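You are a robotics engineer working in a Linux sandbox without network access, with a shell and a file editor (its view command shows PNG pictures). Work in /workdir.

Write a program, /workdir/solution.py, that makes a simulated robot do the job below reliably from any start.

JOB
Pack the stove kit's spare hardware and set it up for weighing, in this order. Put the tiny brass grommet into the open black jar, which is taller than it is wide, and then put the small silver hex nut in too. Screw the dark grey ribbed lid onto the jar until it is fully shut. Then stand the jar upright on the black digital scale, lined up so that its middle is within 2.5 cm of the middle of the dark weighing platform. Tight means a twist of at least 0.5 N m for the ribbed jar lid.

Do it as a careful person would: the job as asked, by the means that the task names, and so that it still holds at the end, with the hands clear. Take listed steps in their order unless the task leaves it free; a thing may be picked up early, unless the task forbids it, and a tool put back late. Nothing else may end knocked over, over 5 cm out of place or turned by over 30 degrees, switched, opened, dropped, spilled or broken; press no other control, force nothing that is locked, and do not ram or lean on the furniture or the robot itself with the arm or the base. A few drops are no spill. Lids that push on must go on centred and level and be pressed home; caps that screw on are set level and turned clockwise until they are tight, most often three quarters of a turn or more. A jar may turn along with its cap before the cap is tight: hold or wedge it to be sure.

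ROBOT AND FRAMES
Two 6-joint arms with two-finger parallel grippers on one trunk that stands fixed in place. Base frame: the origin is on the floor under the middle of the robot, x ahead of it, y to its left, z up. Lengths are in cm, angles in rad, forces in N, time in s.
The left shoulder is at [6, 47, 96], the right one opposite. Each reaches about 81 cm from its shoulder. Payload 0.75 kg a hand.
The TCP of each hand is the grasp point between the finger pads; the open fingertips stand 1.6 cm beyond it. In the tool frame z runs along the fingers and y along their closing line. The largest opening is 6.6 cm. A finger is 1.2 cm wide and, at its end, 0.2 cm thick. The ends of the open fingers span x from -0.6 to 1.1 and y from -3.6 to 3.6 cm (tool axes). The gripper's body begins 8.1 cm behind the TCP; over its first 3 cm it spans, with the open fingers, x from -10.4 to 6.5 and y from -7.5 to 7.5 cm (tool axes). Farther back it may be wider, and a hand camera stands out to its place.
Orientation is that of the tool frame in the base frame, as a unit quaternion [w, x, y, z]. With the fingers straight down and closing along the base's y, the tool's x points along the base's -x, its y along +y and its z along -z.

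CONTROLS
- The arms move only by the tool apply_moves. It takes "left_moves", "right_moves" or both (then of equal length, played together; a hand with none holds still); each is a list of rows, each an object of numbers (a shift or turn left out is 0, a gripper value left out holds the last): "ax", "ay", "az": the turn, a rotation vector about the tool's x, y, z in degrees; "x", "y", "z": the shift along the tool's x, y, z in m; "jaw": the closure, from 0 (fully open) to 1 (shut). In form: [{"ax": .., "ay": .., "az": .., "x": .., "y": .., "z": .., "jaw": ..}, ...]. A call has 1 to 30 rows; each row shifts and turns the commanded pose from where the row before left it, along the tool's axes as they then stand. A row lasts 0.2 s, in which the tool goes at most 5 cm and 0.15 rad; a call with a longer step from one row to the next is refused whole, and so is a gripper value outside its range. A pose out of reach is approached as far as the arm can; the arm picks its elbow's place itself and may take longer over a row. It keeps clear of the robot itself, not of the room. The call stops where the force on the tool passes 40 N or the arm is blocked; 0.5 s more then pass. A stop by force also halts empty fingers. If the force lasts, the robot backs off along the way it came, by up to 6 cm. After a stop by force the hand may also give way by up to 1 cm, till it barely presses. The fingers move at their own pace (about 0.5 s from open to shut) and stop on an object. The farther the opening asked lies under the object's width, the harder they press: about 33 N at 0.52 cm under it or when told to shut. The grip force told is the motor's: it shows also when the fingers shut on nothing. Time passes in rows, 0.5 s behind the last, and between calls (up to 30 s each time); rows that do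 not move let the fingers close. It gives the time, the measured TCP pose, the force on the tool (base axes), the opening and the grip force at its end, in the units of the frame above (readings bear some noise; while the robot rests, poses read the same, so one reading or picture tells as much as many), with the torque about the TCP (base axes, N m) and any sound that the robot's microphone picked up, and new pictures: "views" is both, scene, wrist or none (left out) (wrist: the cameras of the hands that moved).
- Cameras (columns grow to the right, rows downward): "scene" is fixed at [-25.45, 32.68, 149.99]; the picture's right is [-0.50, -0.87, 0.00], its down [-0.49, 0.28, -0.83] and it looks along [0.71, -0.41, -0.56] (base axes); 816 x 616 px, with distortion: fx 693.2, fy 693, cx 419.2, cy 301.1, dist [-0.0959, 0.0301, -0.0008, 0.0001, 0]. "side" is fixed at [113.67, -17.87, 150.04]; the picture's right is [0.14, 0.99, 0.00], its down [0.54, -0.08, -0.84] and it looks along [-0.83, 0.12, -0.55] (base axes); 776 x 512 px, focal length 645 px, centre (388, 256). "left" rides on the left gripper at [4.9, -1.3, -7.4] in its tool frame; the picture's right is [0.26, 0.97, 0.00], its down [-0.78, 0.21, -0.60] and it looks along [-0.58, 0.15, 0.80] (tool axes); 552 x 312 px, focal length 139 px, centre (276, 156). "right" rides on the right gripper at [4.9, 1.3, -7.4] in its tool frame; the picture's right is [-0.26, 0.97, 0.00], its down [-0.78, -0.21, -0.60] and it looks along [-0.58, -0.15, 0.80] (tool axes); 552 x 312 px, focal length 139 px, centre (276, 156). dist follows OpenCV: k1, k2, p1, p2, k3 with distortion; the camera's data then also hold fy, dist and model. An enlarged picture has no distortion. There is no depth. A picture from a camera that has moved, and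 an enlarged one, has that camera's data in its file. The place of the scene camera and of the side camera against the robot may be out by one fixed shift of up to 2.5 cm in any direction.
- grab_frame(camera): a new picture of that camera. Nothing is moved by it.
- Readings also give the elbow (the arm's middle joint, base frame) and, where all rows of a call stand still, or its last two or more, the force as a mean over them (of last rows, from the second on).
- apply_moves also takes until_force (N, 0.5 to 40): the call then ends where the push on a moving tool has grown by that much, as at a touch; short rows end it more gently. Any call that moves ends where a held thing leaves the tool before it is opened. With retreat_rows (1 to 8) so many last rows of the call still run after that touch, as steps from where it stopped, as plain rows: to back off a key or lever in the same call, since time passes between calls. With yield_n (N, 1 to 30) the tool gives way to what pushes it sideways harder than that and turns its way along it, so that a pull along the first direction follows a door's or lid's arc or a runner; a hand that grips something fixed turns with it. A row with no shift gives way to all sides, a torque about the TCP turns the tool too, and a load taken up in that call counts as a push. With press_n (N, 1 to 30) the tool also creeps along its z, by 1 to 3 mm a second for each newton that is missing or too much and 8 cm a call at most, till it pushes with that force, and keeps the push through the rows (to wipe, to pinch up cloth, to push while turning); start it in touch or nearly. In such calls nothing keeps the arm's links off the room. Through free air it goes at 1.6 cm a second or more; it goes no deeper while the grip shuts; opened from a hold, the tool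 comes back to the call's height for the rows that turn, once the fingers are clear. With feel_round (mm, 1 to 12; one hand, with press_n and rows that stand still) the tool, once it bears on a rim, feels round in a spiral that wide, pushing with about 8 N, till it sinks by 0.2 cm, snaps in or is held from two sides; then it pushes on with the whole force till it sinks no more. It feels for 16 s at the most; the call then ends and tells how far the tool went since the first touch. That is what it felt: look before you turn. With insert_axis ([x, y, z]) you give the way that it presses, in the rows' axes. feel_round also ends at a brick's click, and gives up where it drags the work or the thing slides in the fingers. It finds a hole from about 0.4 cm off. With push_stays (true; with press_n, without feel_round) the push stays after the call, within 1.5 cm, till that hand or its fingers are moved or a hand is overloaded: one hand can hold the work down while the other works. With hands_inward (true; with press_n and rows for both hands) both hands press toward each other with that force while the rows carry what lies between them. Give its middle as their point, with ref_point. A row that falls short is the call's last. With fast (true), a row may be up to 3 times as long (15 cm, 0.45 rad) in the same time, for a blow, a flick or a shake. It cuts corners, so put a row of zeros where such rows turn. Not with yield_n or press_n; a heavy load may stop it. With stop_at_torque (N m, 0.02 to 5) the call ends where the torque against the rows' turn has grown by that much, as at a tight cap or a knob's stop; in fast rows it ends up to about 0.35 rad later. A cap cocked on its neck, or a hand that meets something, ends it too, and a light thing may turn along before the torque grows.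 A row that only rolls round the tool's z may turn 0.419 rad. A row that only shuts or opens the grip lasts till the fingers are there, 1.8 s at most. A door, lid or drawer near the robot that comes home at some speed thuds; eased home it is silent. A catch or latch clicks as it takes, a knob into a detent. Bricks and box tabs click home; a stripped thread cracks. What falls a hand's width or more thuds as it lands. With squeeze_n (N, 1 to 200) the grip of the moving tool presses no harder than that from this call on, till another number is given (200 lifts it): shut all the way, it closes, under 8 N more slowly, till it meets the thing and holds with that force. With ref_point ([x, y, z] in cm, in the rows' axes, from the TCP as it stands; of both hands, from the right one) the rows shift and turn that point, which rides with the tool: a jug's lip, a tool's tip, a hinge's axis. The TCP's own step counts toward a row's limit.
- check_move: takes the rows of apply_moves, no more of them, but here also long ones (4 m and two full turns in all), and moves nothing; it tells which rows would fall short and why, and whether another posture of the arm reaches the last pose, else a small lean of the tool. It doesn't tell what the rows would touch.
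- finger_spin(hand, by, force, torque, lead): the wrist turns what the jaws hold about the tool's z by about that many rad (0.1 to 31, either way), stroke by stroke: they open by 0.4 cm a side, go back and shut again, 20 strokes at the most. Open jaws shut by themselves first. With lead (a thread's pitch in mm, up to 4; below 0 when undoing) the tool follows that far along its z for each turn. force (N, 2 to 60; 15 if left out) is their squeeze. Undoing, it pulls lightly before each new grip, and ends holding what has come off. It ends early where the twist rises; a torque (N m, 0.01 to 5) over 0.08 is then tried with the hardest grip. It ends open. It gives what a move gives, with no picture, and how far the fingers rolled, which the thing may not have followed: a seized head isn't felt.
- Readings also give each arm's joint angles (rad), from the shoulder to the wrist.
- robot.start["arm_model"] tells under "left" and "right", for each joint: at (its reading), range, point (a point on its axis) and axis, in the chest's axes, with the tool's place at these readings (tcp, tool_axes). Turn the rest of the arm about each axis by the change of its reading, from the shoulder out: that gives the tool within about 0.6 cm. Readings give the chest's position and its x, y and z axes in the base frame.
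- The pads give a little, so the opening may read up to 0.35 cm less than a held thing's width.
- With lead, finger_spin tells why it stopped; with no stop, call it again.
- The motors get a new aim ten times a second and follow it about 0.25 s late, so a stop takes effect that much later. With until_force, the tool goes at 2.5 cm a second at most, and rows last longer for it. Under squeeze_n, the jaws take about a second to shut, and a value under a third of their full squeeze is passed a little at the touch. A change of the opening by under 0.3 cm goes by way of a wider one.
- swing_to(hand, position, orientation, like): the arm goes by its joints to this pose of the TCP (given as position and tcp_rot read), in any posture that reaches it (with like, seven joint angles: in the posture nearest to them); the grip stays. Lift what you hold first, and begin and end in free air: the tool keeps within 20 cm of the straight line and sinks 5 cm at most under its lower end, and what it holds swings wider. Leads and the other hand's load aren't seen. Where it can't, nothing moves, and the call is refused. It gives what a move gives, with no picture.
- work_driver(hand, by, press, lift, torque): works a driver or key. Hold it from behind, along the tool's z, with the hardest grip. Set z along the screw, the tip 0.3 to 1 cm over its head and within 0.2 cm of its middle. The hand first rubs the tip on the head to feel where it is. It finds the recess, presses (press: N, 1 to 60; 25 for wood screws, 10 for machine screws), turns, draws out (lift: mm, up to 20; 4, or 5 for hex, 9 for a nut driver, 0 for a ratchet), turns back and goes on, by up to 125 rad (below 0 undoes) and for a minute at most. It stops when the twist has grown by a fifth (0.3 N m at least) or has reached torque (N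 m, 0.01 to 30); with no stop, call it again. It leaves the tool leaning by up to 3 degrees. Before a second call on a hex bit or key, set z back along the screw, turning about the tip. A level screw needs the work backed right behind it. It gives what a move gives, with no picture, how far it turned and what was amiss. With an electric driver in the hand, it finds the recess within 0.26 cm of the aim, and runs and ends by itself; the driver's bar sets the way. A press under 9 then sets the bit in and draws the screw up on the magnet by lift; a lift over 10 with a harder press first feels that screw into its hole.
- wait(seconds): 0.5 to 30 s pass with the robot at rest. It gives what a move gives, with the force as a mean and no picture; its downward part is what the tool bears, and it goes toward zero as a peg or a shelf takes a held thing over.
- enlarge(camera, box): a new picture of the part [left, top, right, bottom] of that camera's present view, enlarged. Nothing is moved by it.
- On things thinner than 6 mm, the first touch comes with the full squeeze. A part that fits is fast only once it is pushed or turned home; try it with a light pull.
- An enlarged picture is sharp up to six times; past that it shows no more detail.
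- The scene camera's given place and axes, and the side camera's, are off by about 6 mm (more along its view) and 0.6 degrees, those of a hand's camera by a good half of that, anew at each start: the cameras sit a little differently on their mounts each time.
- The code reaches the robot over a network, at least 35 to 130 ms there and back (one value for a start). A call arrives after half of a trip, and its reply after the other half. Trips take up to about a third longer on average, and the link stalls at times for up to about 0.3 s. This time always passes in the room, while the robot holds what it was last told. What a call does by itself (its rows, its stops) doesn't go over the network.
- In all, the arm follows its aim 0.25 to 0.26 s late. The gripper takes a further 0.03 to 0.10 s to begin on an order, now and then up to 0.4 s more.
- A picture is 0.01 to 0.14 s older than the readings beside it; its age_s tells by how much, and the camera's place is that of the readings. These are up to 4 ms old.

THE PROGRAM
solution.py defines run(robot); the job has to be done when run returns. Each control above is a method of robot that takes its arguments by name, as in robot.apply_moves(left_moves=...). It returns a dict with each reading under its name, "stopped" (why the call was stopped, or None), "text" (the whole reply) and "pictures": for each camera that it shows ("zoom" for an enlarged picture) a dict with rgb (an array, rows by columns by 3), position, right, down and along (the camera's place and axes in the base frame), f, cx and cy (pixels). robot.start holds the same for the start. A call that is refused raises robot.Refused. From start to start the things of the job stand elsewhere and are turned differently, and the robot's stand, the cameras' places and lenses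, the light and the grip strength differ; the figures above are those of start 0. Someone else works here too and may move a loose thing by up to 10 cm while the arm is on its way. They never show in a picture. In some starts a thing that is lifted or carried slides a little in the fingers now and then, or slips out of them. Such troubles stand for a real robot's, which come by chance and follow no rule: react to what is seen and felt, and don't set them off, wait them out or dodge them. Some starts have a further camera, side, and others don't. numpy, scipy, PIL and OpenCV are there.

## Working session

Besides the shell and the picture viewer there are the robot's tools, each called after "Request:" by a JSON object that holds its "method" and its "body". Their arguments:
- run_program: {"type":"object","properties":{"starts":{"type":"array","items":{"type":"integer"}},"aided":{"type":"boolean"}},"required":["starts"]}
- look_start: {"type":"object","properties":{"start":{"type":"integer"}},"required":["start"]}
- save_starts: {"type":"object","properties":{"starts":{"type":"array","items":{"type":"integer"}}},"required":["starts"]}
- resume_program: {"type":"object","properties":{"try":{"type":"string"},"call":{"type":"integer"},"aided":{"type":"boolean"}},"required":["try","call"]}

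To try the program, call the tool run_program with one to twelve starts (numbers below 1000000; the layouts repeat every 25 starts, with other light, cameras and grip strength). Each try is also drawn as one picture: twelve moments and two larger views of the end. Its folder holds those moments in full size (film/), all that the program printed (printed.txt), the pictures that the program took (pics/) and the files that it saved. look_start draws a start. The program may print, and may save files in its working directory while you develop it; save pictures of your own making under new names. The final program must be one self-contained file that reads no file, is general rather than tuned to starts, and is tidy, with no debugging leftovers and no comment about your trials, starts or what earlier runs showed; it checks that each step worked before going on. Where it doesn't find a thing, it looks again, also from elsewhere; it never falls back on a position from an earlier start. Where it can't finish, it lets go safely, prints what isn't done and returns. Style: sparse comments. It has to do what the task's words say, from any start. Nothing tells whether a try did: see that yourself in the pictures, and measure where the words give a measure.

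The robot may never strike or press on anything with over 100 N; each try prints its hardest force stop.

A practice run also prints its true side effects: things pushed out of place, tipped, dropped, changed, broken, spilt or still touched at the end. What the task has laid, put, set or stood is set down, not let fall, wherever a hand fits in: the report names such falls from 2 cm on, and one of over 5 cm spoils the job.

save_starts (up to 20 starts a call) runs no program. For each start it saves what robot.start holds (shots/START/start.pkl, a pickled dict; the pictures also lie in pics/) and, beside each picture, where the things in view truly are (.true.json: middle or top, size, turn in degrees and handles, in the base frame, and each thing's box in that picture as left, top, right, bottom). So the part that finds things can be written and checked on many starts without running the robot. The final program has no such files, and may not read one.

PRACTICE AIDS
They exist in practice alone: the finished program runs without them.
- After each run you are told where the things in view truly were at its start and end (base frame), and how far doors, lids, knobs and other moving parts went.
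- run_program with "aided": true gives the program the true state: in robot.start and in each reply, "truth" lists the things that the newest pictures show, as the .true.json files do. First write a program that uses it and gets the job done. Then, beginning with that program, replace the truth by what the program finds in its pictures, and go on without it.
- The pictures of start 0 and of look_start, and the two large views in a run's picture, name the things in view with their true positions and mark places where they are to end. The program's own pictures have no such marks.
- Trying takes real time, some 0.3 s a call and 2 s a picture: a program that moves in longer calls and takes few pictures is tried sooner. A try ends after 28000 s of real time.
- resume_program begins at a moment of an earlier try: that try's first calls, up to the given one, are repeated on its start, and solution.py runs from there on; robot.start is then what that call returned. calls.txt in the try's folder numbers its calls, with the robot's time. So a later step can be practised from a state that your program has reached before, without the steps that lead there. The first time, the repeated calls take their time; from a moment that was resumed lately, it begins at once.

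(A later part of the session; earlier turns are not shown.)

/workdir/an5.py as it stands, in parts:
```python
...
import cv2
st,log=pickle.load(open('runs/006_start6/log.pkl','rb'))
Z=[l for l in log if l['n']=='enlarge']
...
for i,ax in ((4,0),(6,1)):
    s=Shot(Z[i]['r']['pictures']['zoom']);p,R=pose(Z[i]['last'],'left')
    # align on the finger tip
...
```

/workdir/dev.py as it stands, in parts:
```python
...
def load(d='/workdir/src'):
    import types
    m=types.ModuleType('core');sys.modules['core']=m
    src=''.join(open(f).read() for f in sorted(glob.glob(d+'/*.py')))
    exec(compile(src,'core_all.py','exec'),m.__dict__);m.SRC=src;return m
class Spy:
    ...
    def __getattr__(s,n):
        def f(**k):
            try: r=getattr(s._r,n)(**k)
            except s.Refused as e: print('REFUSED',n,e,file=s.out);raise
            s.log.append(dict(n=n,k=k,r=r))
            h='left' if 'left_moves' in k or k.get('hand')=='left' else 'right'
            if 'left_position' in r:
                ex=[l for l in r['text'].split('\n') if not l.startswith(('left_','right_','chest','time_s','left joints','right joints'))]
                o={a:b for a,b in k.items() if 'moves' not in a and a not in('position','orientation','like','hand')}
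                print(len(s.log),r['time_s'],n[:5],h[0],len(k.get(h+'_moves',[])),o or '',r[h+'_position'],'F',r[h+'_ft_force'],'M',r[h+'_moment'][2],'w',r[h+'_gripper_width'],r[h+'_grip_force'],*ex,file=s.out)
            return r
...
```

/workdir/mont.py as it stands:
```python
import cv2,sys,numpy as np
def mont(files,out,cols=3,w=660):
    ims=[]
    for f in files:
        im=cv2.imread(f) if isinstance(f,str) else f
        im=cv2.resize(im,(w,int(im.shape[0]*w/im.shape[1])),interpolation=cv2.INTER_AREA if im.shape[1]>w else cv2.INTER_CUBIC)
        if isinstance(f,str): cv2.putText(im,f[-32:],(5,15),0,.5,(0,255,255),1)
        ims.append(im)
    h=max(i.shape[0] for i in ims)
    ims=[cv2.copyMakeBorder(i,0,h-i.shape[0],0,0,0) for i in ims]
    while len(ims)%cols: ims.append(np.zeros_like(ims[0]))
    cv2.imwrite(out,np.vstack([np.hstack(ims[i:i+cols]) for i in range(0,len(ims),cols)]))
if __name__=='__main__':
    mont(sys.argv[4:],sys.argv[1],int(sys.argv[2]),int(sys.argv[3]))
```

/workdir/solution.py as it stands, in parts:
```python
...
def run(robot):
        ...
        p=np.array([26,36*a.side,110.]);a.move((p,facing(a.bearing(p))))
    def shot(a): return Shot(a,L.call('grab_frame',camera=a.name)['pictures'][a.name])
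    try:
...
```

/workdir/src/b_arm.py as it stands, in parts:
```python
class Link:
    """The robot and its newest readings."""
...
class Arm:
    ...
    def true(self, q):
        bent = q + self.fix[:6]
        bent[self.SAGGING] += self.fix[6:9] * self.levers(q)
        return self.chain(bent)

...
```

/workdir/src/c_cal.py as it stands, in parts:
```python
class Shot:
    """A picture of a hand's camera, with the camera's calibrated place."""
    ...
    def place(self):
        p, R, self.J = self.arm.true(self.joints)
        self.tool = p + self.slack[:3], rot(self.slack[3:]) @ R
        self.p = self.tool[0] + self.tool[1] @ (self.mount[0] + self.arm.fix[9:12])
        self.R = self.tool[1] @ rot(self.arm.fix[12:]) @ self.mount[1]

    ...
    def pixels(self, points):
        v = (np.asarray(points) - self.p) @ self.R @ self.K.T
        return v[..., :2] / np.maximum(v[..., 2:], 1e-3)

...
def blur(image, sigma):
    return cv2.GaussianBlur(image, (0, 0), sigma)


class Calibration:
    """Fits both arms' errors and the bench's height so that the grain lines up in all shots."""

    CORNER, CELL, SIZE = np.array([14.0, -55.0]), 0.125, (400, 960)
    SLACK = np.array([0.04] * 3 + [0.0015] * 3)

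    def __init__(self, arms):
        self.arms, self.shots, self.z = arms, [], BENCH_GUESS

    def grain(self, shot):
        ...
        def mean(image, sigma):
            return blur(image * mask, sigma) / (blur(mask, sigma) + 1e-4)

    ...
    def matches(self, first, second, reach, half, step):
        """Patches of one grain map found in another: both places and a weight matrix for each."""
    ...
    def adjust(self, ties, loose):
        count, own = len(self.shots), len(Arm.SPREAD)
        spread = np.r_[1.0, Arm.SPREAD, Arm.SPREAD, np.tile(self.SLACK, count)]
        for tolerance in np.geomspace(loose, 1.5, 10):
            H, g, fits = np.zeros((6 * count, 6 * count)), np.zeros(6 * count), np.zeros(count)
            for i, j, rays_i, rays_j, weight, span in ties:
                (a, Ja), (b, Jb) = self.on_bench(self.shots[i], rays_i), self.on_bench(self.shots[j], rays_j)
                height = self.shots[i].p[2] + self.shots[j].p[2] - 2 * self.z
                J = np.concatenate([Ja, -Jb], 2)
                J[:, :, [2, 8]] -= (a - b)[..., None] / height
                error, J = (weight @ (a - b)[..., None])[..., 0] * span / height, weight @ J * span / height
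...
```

View /workdir/v/a.png

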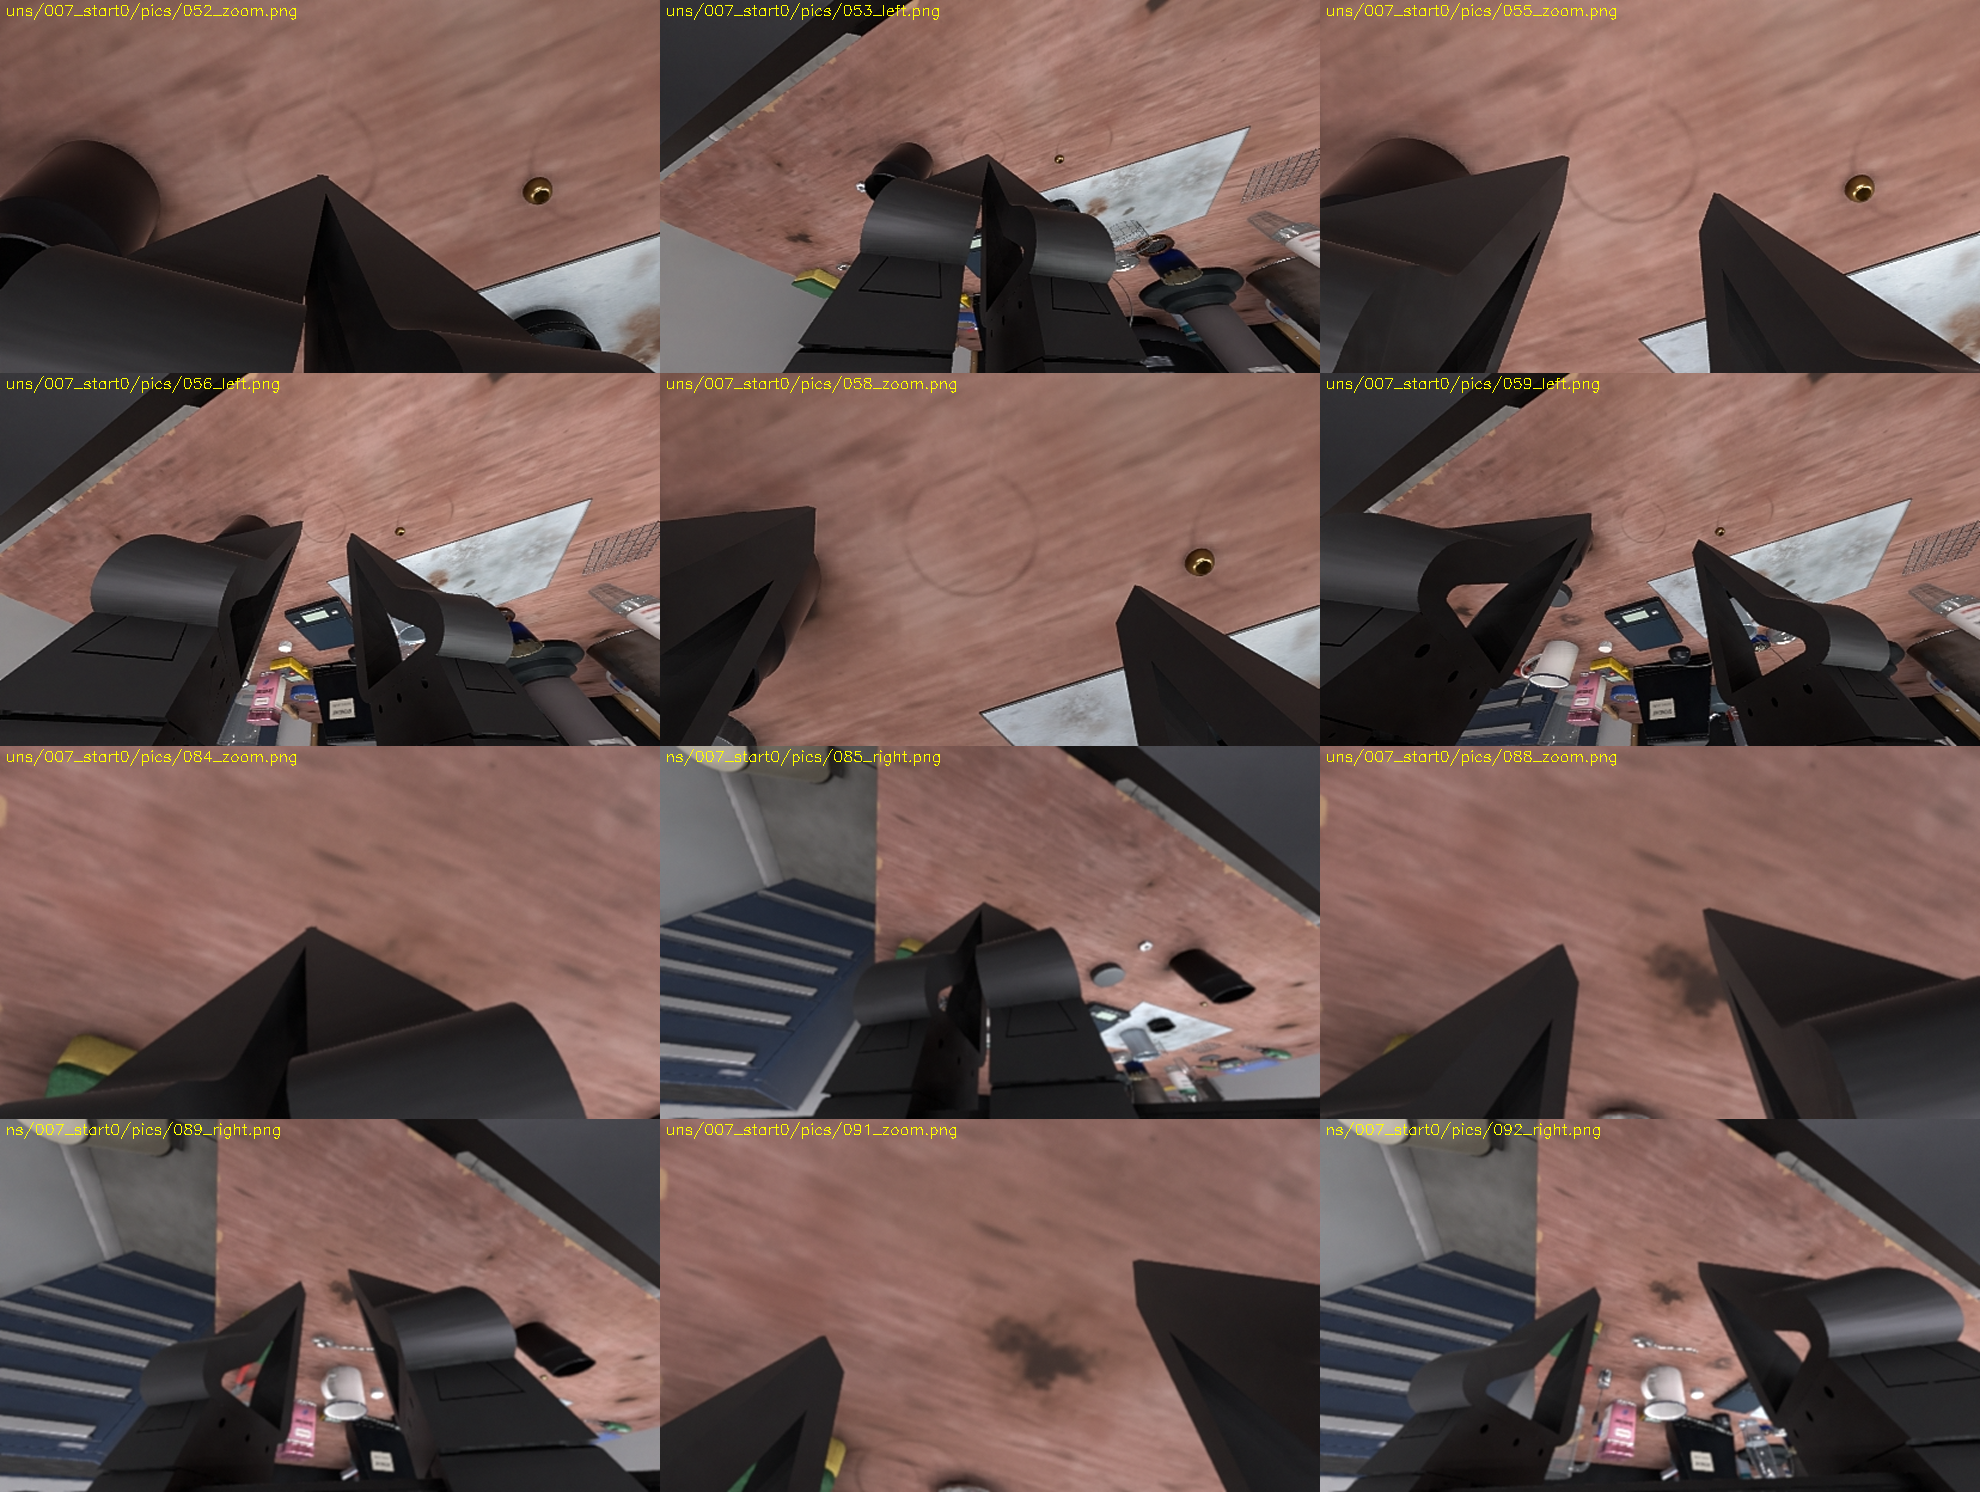

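```bash
cd /workdir && cat > off.py <<'EOF'
import dev,pickle,numpy as np,cv2,glob,json
C=dev.load()
from core import *
class Fake:
    class Refused(Exception): pass
    def __init__(s,start): s.start=start
def replay(run):
    start,log,extra=pickle.load(open(run+'/log.pkl','rb'))
    L=Link(Fake(start));arms=[Arm(L,'left'),Arm(L,'right')]
    shots=[]
    for i,e in enumerate(log):
        r=e['r']
        if 'left_position' in r: L.readings=r
        if e['n'] in('grab_frame','enlarge'):
            a=arms[e['k']['camera']=='right']
            s=Shot(a,r['pictures']['zoom' if e['n']=='enlarge' else a.name]);s.zoom=e['n']=='enlarge';s.n=i+1;shots.append(s)
    return L,arms,shots,extra,log
def truth(s):
    out={}
    for f in glob.glob(f'/workdir/shots/{s}/pics/*.true.json'):
        for t in json.load(open(f))['things']: out[t['name']]=t
    return out
EOF
cat > t1.py <<'EOF'
from off import *
import sys,time
res={}
for s in (0,9,15,17):
    L,arms,shots,extra,log=replay(f'runs/007_start{s}')
    import core
    cal=Calibration(arms);cal.shots=[x for x in shots if not x.zoom][:16]
    for a,f in zip(arms,extra['fix']): a.fix=f
    cal.z=extra['z']
    for x in cal.shots: x.place()
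    grains,ties=[cal.grain(x) for x in cal.shots],[]
    t=time.time()
    for i,a in enumerate(cal.shots):
        for j,b in enumerate(cal.shots[:i]):
            found=cal.matches(grains[i],grains[j],4,20,20)
            if len(found)>=4: ties.append((i,j,(found[:,:3]-a.p)@a.R,(found[:,3:6]-b.p)@b.R,found[:,6:].reshape(-1,2,2),a.p[2]+b.p[2]-2*cal.z))
    print(s,time.time()-t,len(ties),sum(len(t[2]) for t in ties))
    pickle.dump(ties,open(f'v/ties{s}.pkl','wb'))
    import inspect
    src=C.SRC[C.SRC.index('class Calibration'):].replace('np.r_[1.0, Arm.SPREAD','np.r_[0.001, Arm.SPREAD')
    ns=dict(C.__dict__);exec(src,ns);c2=ns['Calibration'](arms);c2.shots=cal.shots;c2.z=cal.z
    print(extra['z'],[a.fix[9:12] for a in arms])
    c2.adjust(ties,3)
    print(c2.z,[a.fix[9:12] for a in arms],[np.degrees(a.fix[:9]) for a in arms])
    print('slack rms',np.sqrt(np.mean([x.slack**2 for x in cal.shots],0))*[1,1,1,57,57,57])
    res[s]=[a.fix for a in arms]
pickle.dump(res,open('v/fix86.pkl','wb'))
EOF
python3 t1.py
```

```text
0 10.602442741394043 114 11520
86.17710391692992 [array([ 0.26,  0.22, -0.21]), array([ 0.35,  0.31, -0.48])]
86.0000148650808 [array([ 0.27,  0.21, -0.14]), array([ 0.36,  0.31, -0.41])] [array([-0.77, -0.04, -0.27,  2.09, -0.28,  1.41,  0.18, -0.34, -0.03]), array([-0.07, -0.01,  0.32,  0.18, -0.16,  1.65, -0.07,  0.18, -0.01])]
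slack rms [0.02 0.02 0.02 0.05 0.02 0.06]
9 9.763893365859985 108 10500
86.43306259677146 [array([ 0.21, -0.15, -0.68]), array([-0.12,  0.01,  0.38])]
86.00003917515352 [array([ 0.23, -0.15, -0.51]), array([-0.1 ,  0.01,  0.53])] [array([ 0.02, -0.04, -0.21, -0.19, -0.62, -1.02,  0.05, -0.21, -0.02]), array([-1.  , -0.27, -0.11,  2.97, -1.18,  1.98,  0.17, -0.42, -0.09])]
slack rms [0.03 0.04 0.03 0.06 0.02 0.06]
15 9.95493221282959 107 10557
85.69180740956415 [array([0.34, 0.24, 0.12]), array([ 0.08, -0.09,  0.25])]
85.99997777677517 [array([ 0.33,  0.24, -0.01]), array([ 0.07, -0.09,  0.13])] [array([ 2.67,  0.48, -0.05, -5.74, -0.58, -3.61, -0.15,  0.46, -0.19]), array([-0.48,  0.25, -0.51, -0.93,  3.17,  2.54,  0.09, -0.14,  0.09])]
slack rms [0.04 0.03 0.03 0.06 0.04 0.06]
17 9.612311363220215 115 10378
85.9844707046399 [array([ 0.14,  0.2 , -0.34]), array([ 0.04,  0.1 , -0.15])]
85.99999826095309 [array([ 0.14,  0.2 , -0.35]), array([ 0.04,  0.1 , -0.15])] [array([-0.42,  0.04,  0.48, -0.53,  0.1 ,  2.25, -0.18,  0.45, -0.08]), array([ 0.6 ,  0.09, -0.04, -0.33, -2.7 ,  0.72, -0.01,  0.09, -0.08])]
slack rms [0.02 0.02 0.02 0.06 0.03 0.05]
```

```bash
cd /workdir && cat > t2.py <<'EOF'
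from off import *
from mont import mont
from scipy.optimize import least_squares
from scipy.ndimage import map_coordinates
fx=pickle.load(open('v/fix86.pkl','rb'))
def outline(w,g,sg):
    xa,xb,z,t,sa,so,sb,si=g
    d=np.linspace(.2,1.6,15);u=np.linspace(.2,.8,7)
    e1=np.c_[xa+sa*d,sg*(w/2+t+so*d),z-d]
    e2=np.c_[xb+(xa-xb)*u,sg*(w/2)+0*u,z+0*u]
    e3=np.c_[xb-sb*d,sg*(w/2+si*d),z-d]
    return [e1,e2,e3]
g0=np.array([.7,-.3,1.6,.15,.29,.46,.29,.095])
ims=[];data=[]
for s in (0,9,15,17):
    L,arms,shots,extra,log=replay(f'runs/007_start{s}')
    for a,f in zip(arms,fx[s]): a.fix=f
    for x in shots:
        if not x.zoom or x.opening<1: continue
        x.place();data.append((s,x))
        im=cv2.resize(x.rgb[...,::-1],None,fx=2,fy=2,interpolation=cv2.INTER_CUBIC)
        for sg in(1,-1):
            for e in outline(x.opening,g0,sg):
                for u in x.pixels(x.tool[0]+e@x.tool[1].T): cv2.circle(im,tuple(np.int32(u*2+.5)),2,(0,255,0),-1)
        if x.opening>6: ims.append(im)
mont(ims,'v/a.png',2,900)
EOF
python3 t2.py
```

```text
(no output)
```

View /workdir/v/a.png

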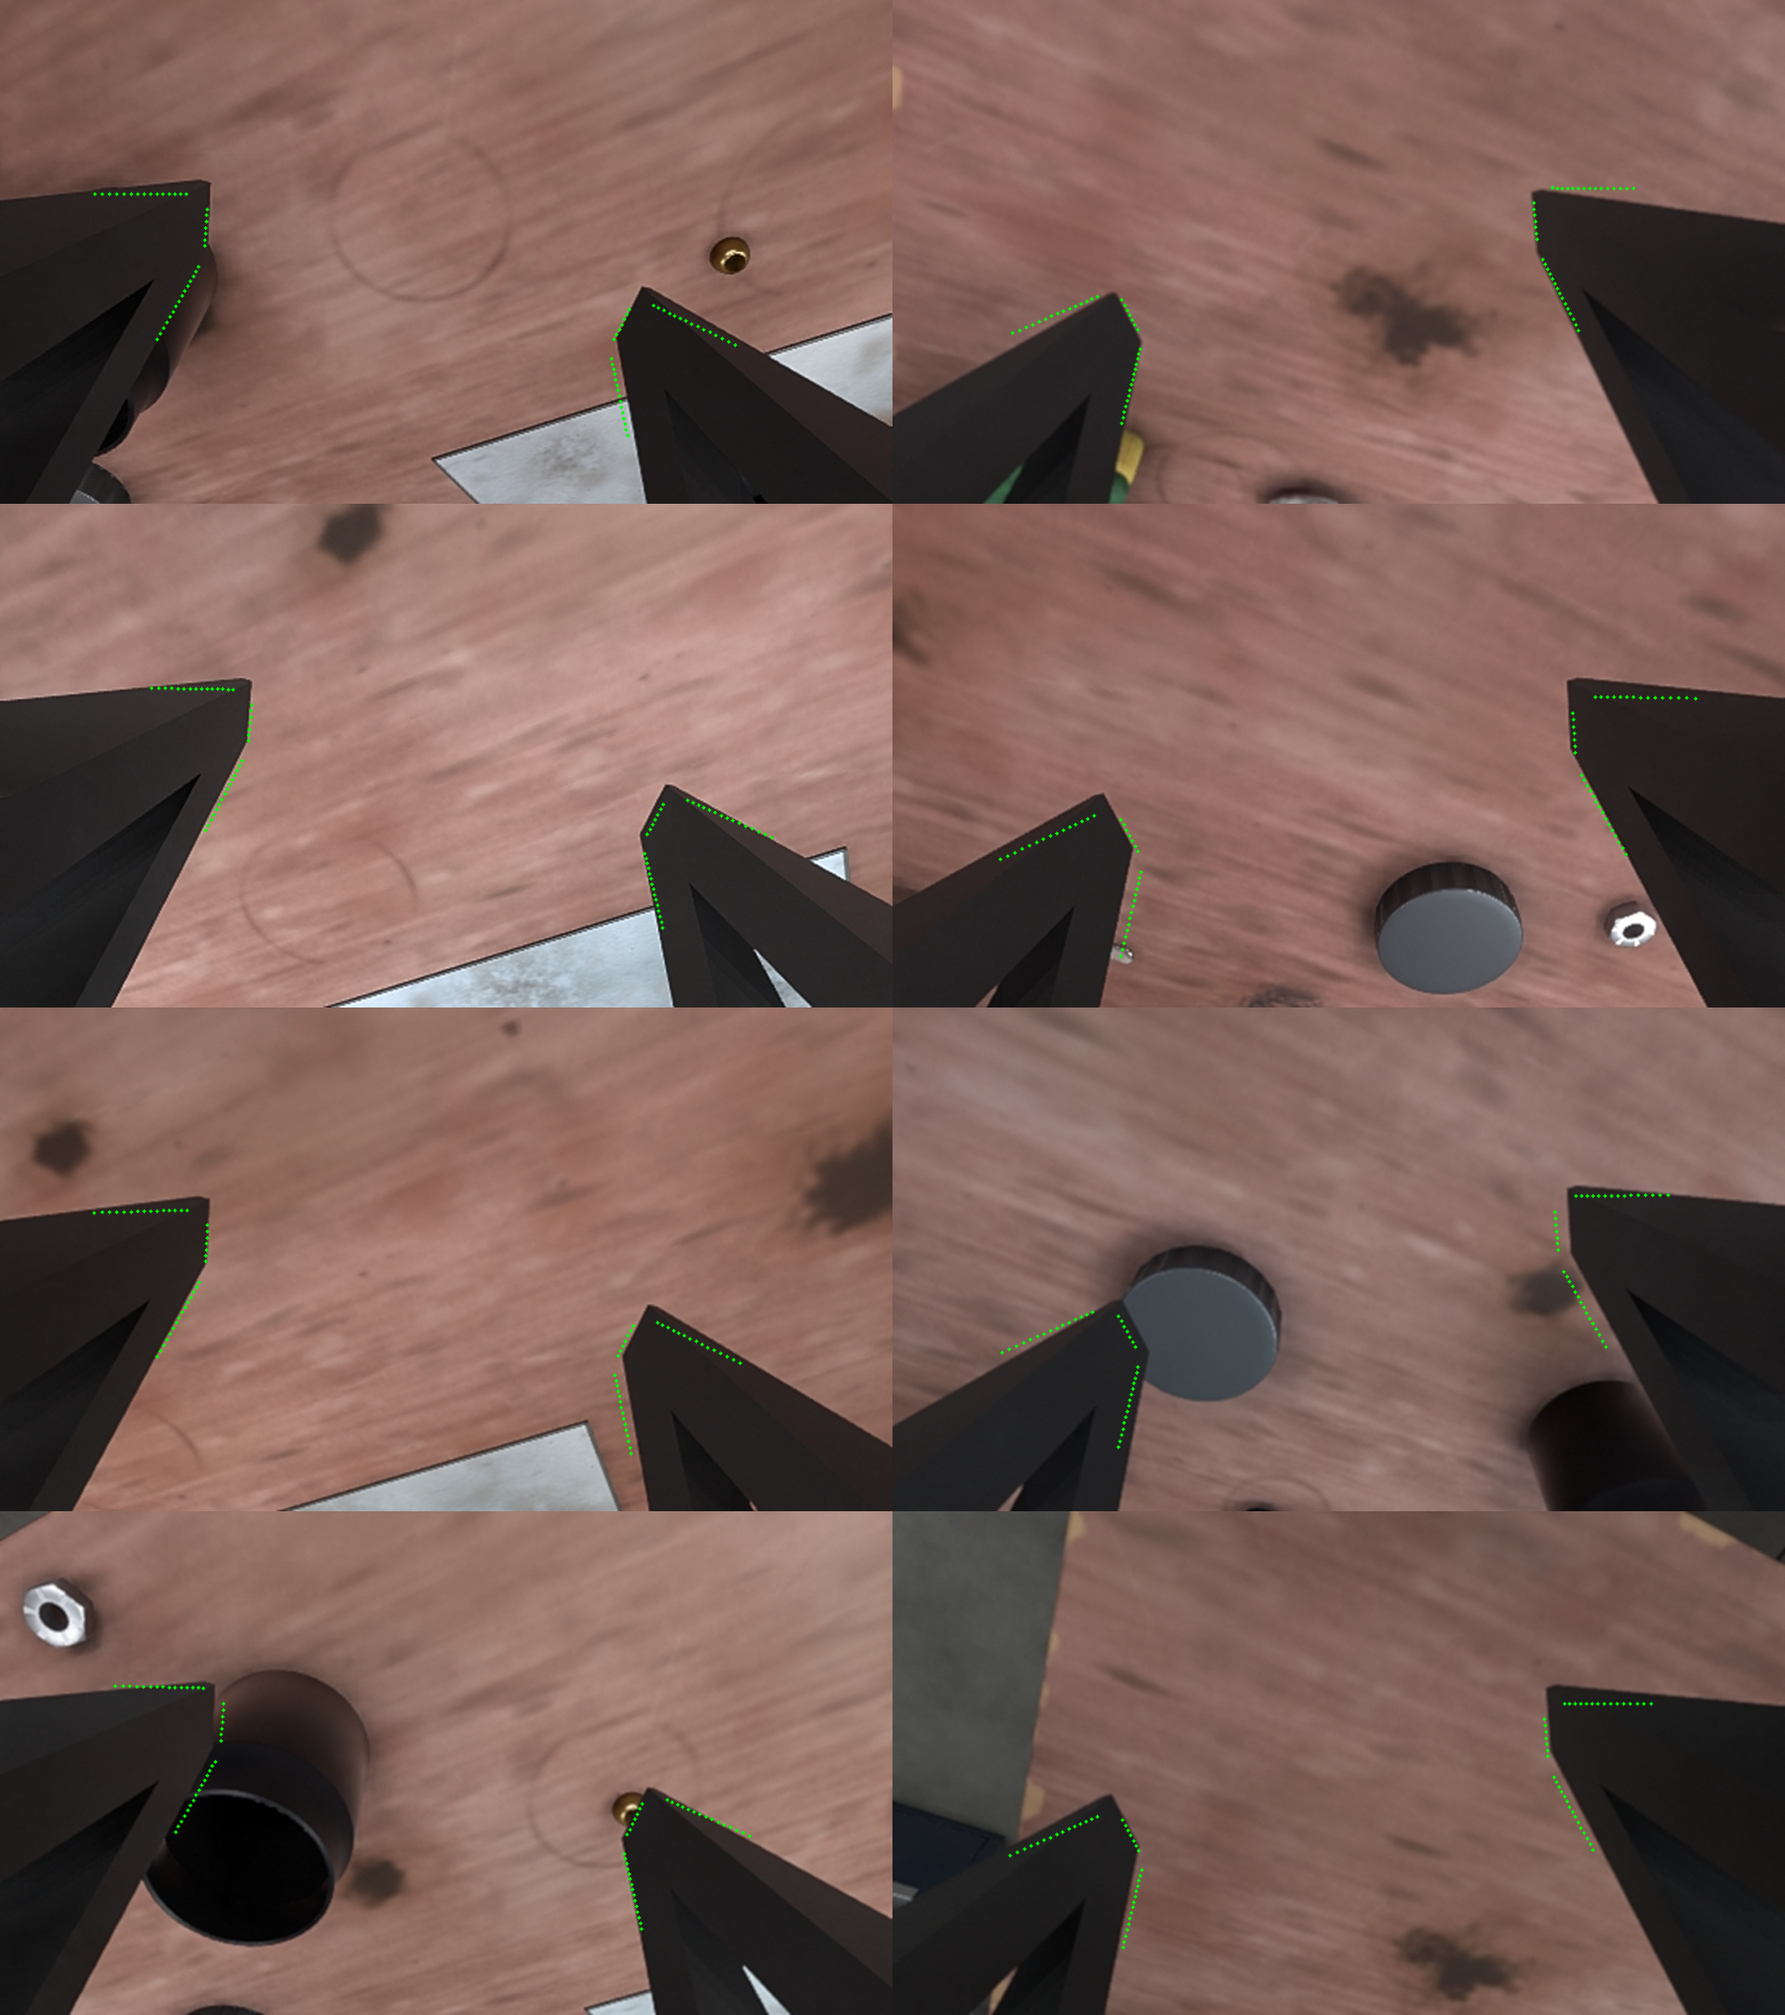

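```bash
cd /workdir && cat > t3.py <<'EOF'
from off import *
from mont import mont
from scipy.optimize import least_squares
fx=pickle.load(open('v/fix86.pkl','rb'))
def outline(w,g,sg):
    xa,xb,z,t,sa,so,sb,si=g
    d=np.linspace(.25,2.,15);u=np.linspace(.2,.8,9)
    e1=np.c_[xa+sa*d,sg*(w/2+t+so*d),z-d]
    e2=np.c_[xb+(xa-xb)*u,sg*(w/2)+0*u,z+0*u]
    e3=np.c_[xb-sb*d,sg*(w/2+si*d),z-d]
    return [e1,e2,e3]
g0=np.array([.75,-.3,1.6,.15,.25,.46,.29,.095])
data=[]
for s in (0,9,15,17):
    L,arms,shots,extra,log=replay(f'runs/007_start{s}')
    for a,f in zip(arms,fx[s]): a.fix=f
    for x in shots:
        if not x.zoom or x.opening<1: continue
        x.place();x.key=(s,x.arm.name);data.append(x)
keys=sorted({x.key for x in data})
def pix(x,g,sh):
    out=[]
    for sg in(1,-1):
        for e in outline(x.opening,g,sg): out.append(x.pixels(x.tool[0]+(e-sh)@x.tool[1].T))
    return out
def unpack(v): return v[:8],dict(zip(keys,v[8:].reshape(-1,3)))
v=np.r_[g0,np.zeros(3*len(keys))];v0=v.copy()
spread=np.r_[.3,.3,.001,.1,.1,.1,.1,.1,np.ones(3*len(keys))*.15]
for reach in(16,10,5,3,3):
    g,sh=unpack(v);obs=[]
    for x in data:
        lum=blur(x.rgb.astype(np.float32).sum(2),.8);P=pix(x,g,sh[x.key]);N=[]
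        for k,p in enumerate(P):
            t=p[-1]-p[0];n=np.array([t[1],-t[0]])/np.linalg.norm(t)
            c=x.pixels(x.tool[0]+x.tool[1]@[.2,(1 if k<3 else -1)*(x.opening/2+.3),0])
            if n@(p.mean(0)-c)<0:n=-n
            N+= [n]*len(p)
        P=np.vstack(P);N=np.array(N);o=np.arange(-reach,reach+.1,.25)
        S=(P[:,None]+o[None,:,None]*N[:,None]).astype(np.float32)
        prof=cv2.remap(lum,S[...,0],S[...,1],cv2.INTER_CUBIC);d=prof[:,4:]-prof[:,:-4];k=d.argmax(1)
        obs.append((P+N*o[2:-2][k][:,None],N,d.max(1)>35))
    def res(v):
        g,sh=unpack(v)
        return np.concatenate([((np.vstack(pix(x,g,sh[x.key]))-E)*N).sum(1)[ok]/.5 for x,(E,N,ok) in zip(data,obs)]+[(v-v0)/spread])
    r=least_squares(res,v,loss='soft_l1',x_scale=spread);v=r.x
    print(reach,np.median(abs(r.fun))*.5,np.round(v[:8],3).tolist())
g,sh=unpack(v)
for k in keys: print(k,sh[k])
print(np.mean(list(sh.values()),0), np.mean([fx[k[0]][k[1]=='right'][9:12]+sh[k] for k in keys],0))
EOF
python3 t3.py
```

```text
16 0.3961709507855828 [0.844, -0.156, 1.6, 0.181, 0.204, 0.429, 0.342, 0.094]
10 0.35068903490512826 [0.853, -0.147, 1.6, 0.152, 0.201, 0.439, 0.344, 0.093]
5 0.3365648622688252 [0.847, -0.154, 1.6, 0.156, 0.202, 0.436, 0.337, 0.09]
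3 0.27811317679729364 [0.844, -0.156, 1.6, 0.161, 0.203, 0.433, 0.335, 0.089]
3 0.269430764296878 [0.841, -0.161, 1.6, 0.162, 0.203, 0.434, 0.334, 0.089]
(0, 'left') [-0.05 -0.05 -0.07]
(0, 'right') [0.14 0.02 0.  ]
(9, 'left') [ 0.05  0.06 -0.14]
(9, 'right') [-0.13  0.05 -0.03]
(15, 'left') [-0.1  -0.03  0.05]
(15, 'right') [ 0.07 -0.17  0.02]
(17, 'left') [ 0.07  0.03 -0.07]
(17, 'right') [-0.11 -0.04  0.03]
[-0.01 -0.01 -0.03] [ 0.16  0.09 -0.14]
```

```bash
cd /workdir && python3 mont.py v/a.png 3 660 runs/007_start9/pics/0{07,09,12,14,28,30}_*.png runs/007_start15/pics/0{07,09,12,30,33,35}_*.png runs/007_start17/pics/0{07,09,12}_*.png
```

```text
(no output)
```

View /workdir/v/a.png

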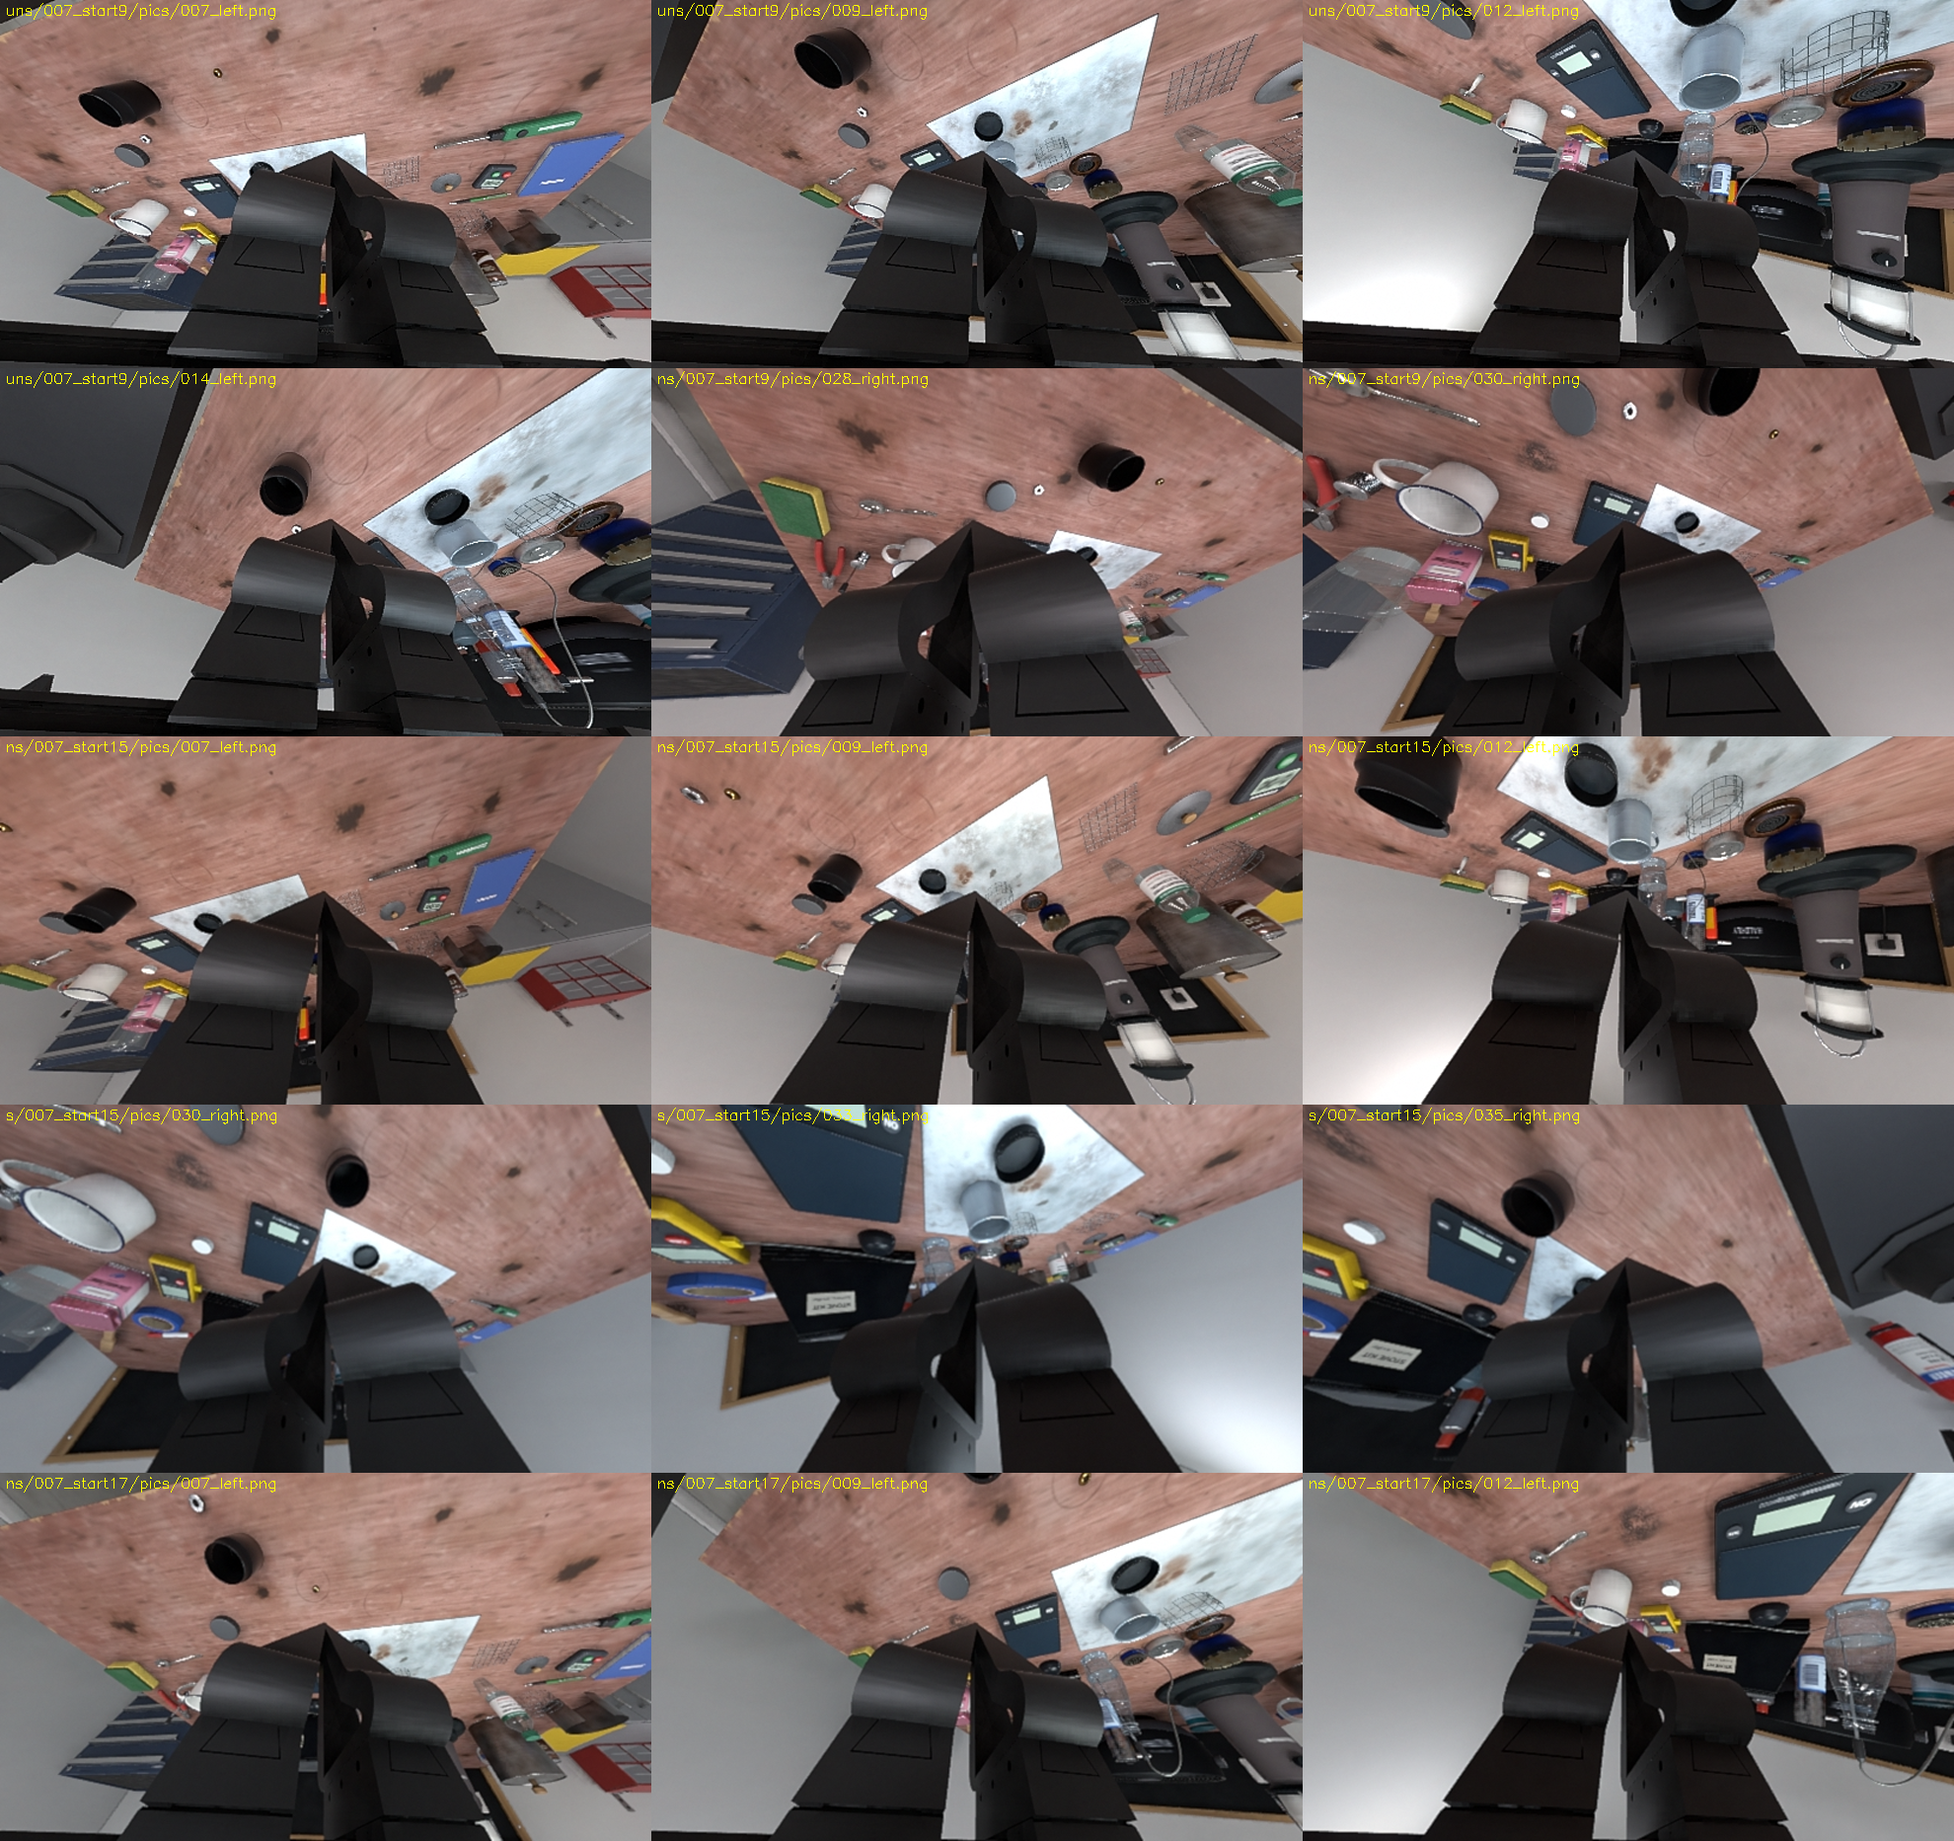

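```bash
cd /workdir && cat > t4.py <<'EOF'
from off import *
for s in range(0,40,2):
    st=pickle.load(open(f'shots/{s}/start.pkl','rb'));L=Link(Fake(st));o=[]
    for n in('left','right'):
        a=Arm(L,n);P=st['pictures'][n];x=Shot(a,P)
        o+=[x.rgb.shape[:2],round(P['f']),'dist' in P,x.mount[0],x.mount[1][:,2]]
    print(s,*o)
print(P.keys())
EOF
python3 t4.py
```

```text
0 (312, 552) 139 False [ 4.81 -1.24 -7.45] [-0.58  0.15  0.8 ] (312, 552) 139 False [ 4.73  1.37 -7.43] [-0.58 -0.15  0.8 ]
2 (312, 552) 139 False [ 4.81 -1.37 -7.43] [-0.58  0.15  0.8 ] (312, 552) 139 False [ 4.91  1.14 -7.43] [-0.58 -0.15  0.8 ]
4 (312, 552) 139 False [ 4.92 -1.34 -7.39] [-0.58  0.15  0.8 ] (312, 552) 139 False [ 4.99  1.27 -7.44] [-0.58 -0.16  0.8 ]
6 (312, 552) 139 False [ 4.92 -1.2  -7.45] [-0.58  0.15  0.8 ] (312, 552) 139 False [ 4.87  1.4  -7.44] [-0.58 -0.15  0.8 ]
8 (312, 552) 139 False [ 4.92 -1.28 -7.47] [-0.58  0.15  0.8 ] (312, 552) 139 False [ 4.99  1.26 -7.41] [-0.58 -0.15  0.8 ]
10 (312, 552) 139 False [ 4.85 -1.34 -7.46] [-0.58  0.15  0.8 ] (312, 552) 139 False [ 4.88  1.17 -7.41] [-0.58 -0.15  0.8 ]
12 (312, 552) 139 False [ 4.73 -1.29 -7.46] [-0.58  0.15  0.8 ] (312, 552) 139 False [ 4.66  1.22 -7.37] [-0.58 -0.15  0.8 ]
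14 (312, 552) 139 False [ 4.85 -1.41 -7.42] [-0.58  0.15  0.8 ] (312, 552) 139 False [ 4.9   1.14 -7.44] [-0.58 -0.15  0.8 ]
16 (312, 552) 139 False [ 4.75 -1.33 -7.46] [-0.58  0.15  0.8 ] (312, 552) 139 False [ 4.8   1.18 -7.43] [-0.58 -0.15  0.8 ]
18 (312, 552) 139 False [ 4.83 -1.22 -7.44] [-0.58  0.15  0.8 ] (312, 552) 139 False [ 4.75  1.37 -7.38] [-0.58 -0.15  0.8 ]
20 (312, 552) 139 False [ 4.76 -1.31 -7.5 ] [-0.58  0.15  0.8 ] (312, 552) 139 False [ 4.79  1.16 -7.48] [-0.58 -0.15  0.8 ]
22 (312, 552) 139 False [ 4.84 -1.24 -7.46] [-0.58  0.15  0.8 ] (312, 552) 139 False [ 4.73  1.38 -7.38] [-0.58 -0.15  0.8 ]
24 (312, 552) 139 False [ 4.81 -1.3  -7.46] [-0.58  0.15  0.8 ] (312, 552) 139 False [ 4.82  1.19 -7.42] [-0.58 -0.15  0.8 ]
26 (312, 552) 139 False [ 4.74 -1.36 -7.45] [-0.58  0.15  0.8 ] (312, 552) 139 False [ 4.76  1.1  -7.41] [-0.58 -0.15  0.8 ]
28 (312, 552) 139 False [ 4.89 -1.26 -7.41] [-0.58  0.15  0.8 ] (312, 552) 139 False [ 4.88  1.38 -7.4 ] [-0.58 -0.16  0.8 ]
30 (312, 552) 139 False [ 4.75 -1.26 -7.42] [-0.58  0.15  0.8 ] (312, 552) 139 False [ 4.7   1.23 -7.42] [-0.58 -0.15  0.8 ]
32 (312, 552) 139 False [ 4.82 -1.33 -7.47] [-0.58  0.15  0.8 ] (312, 552) 139 False [ 4.79  1.16 -7.43] [-0.58 -0.15  0.8 ]
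34 (312, 552) 139 False [ 4.8  -1.23 -7.48] [-0.58  0.15  0.8 ] (312, 552) 139 False [ 4.73  1.3  -7.42] [-0.58 -0.16  0.8 ]
36 (312, 552) 139 False [ 4.88 -1.36 -7.49] [-0.58  0.15  0.8 ] (312, 552) 139 False [ 4.86  1.14 -7.3 ] [-0.58 -0.15  0.8 ]
38 (312, 552) 139 False [ 4.84 -1.24 -7.42] [-0.58  0.16  0.8 ] (312, 552) 139 False [ 4.8   1.36 -7.44] [-0.58 -0.15  0.8 ]
dict_keys(['position', 'right', 'down', 'along', 'f', 'cx', 'cy', 'age_s', 'rgb'])
```

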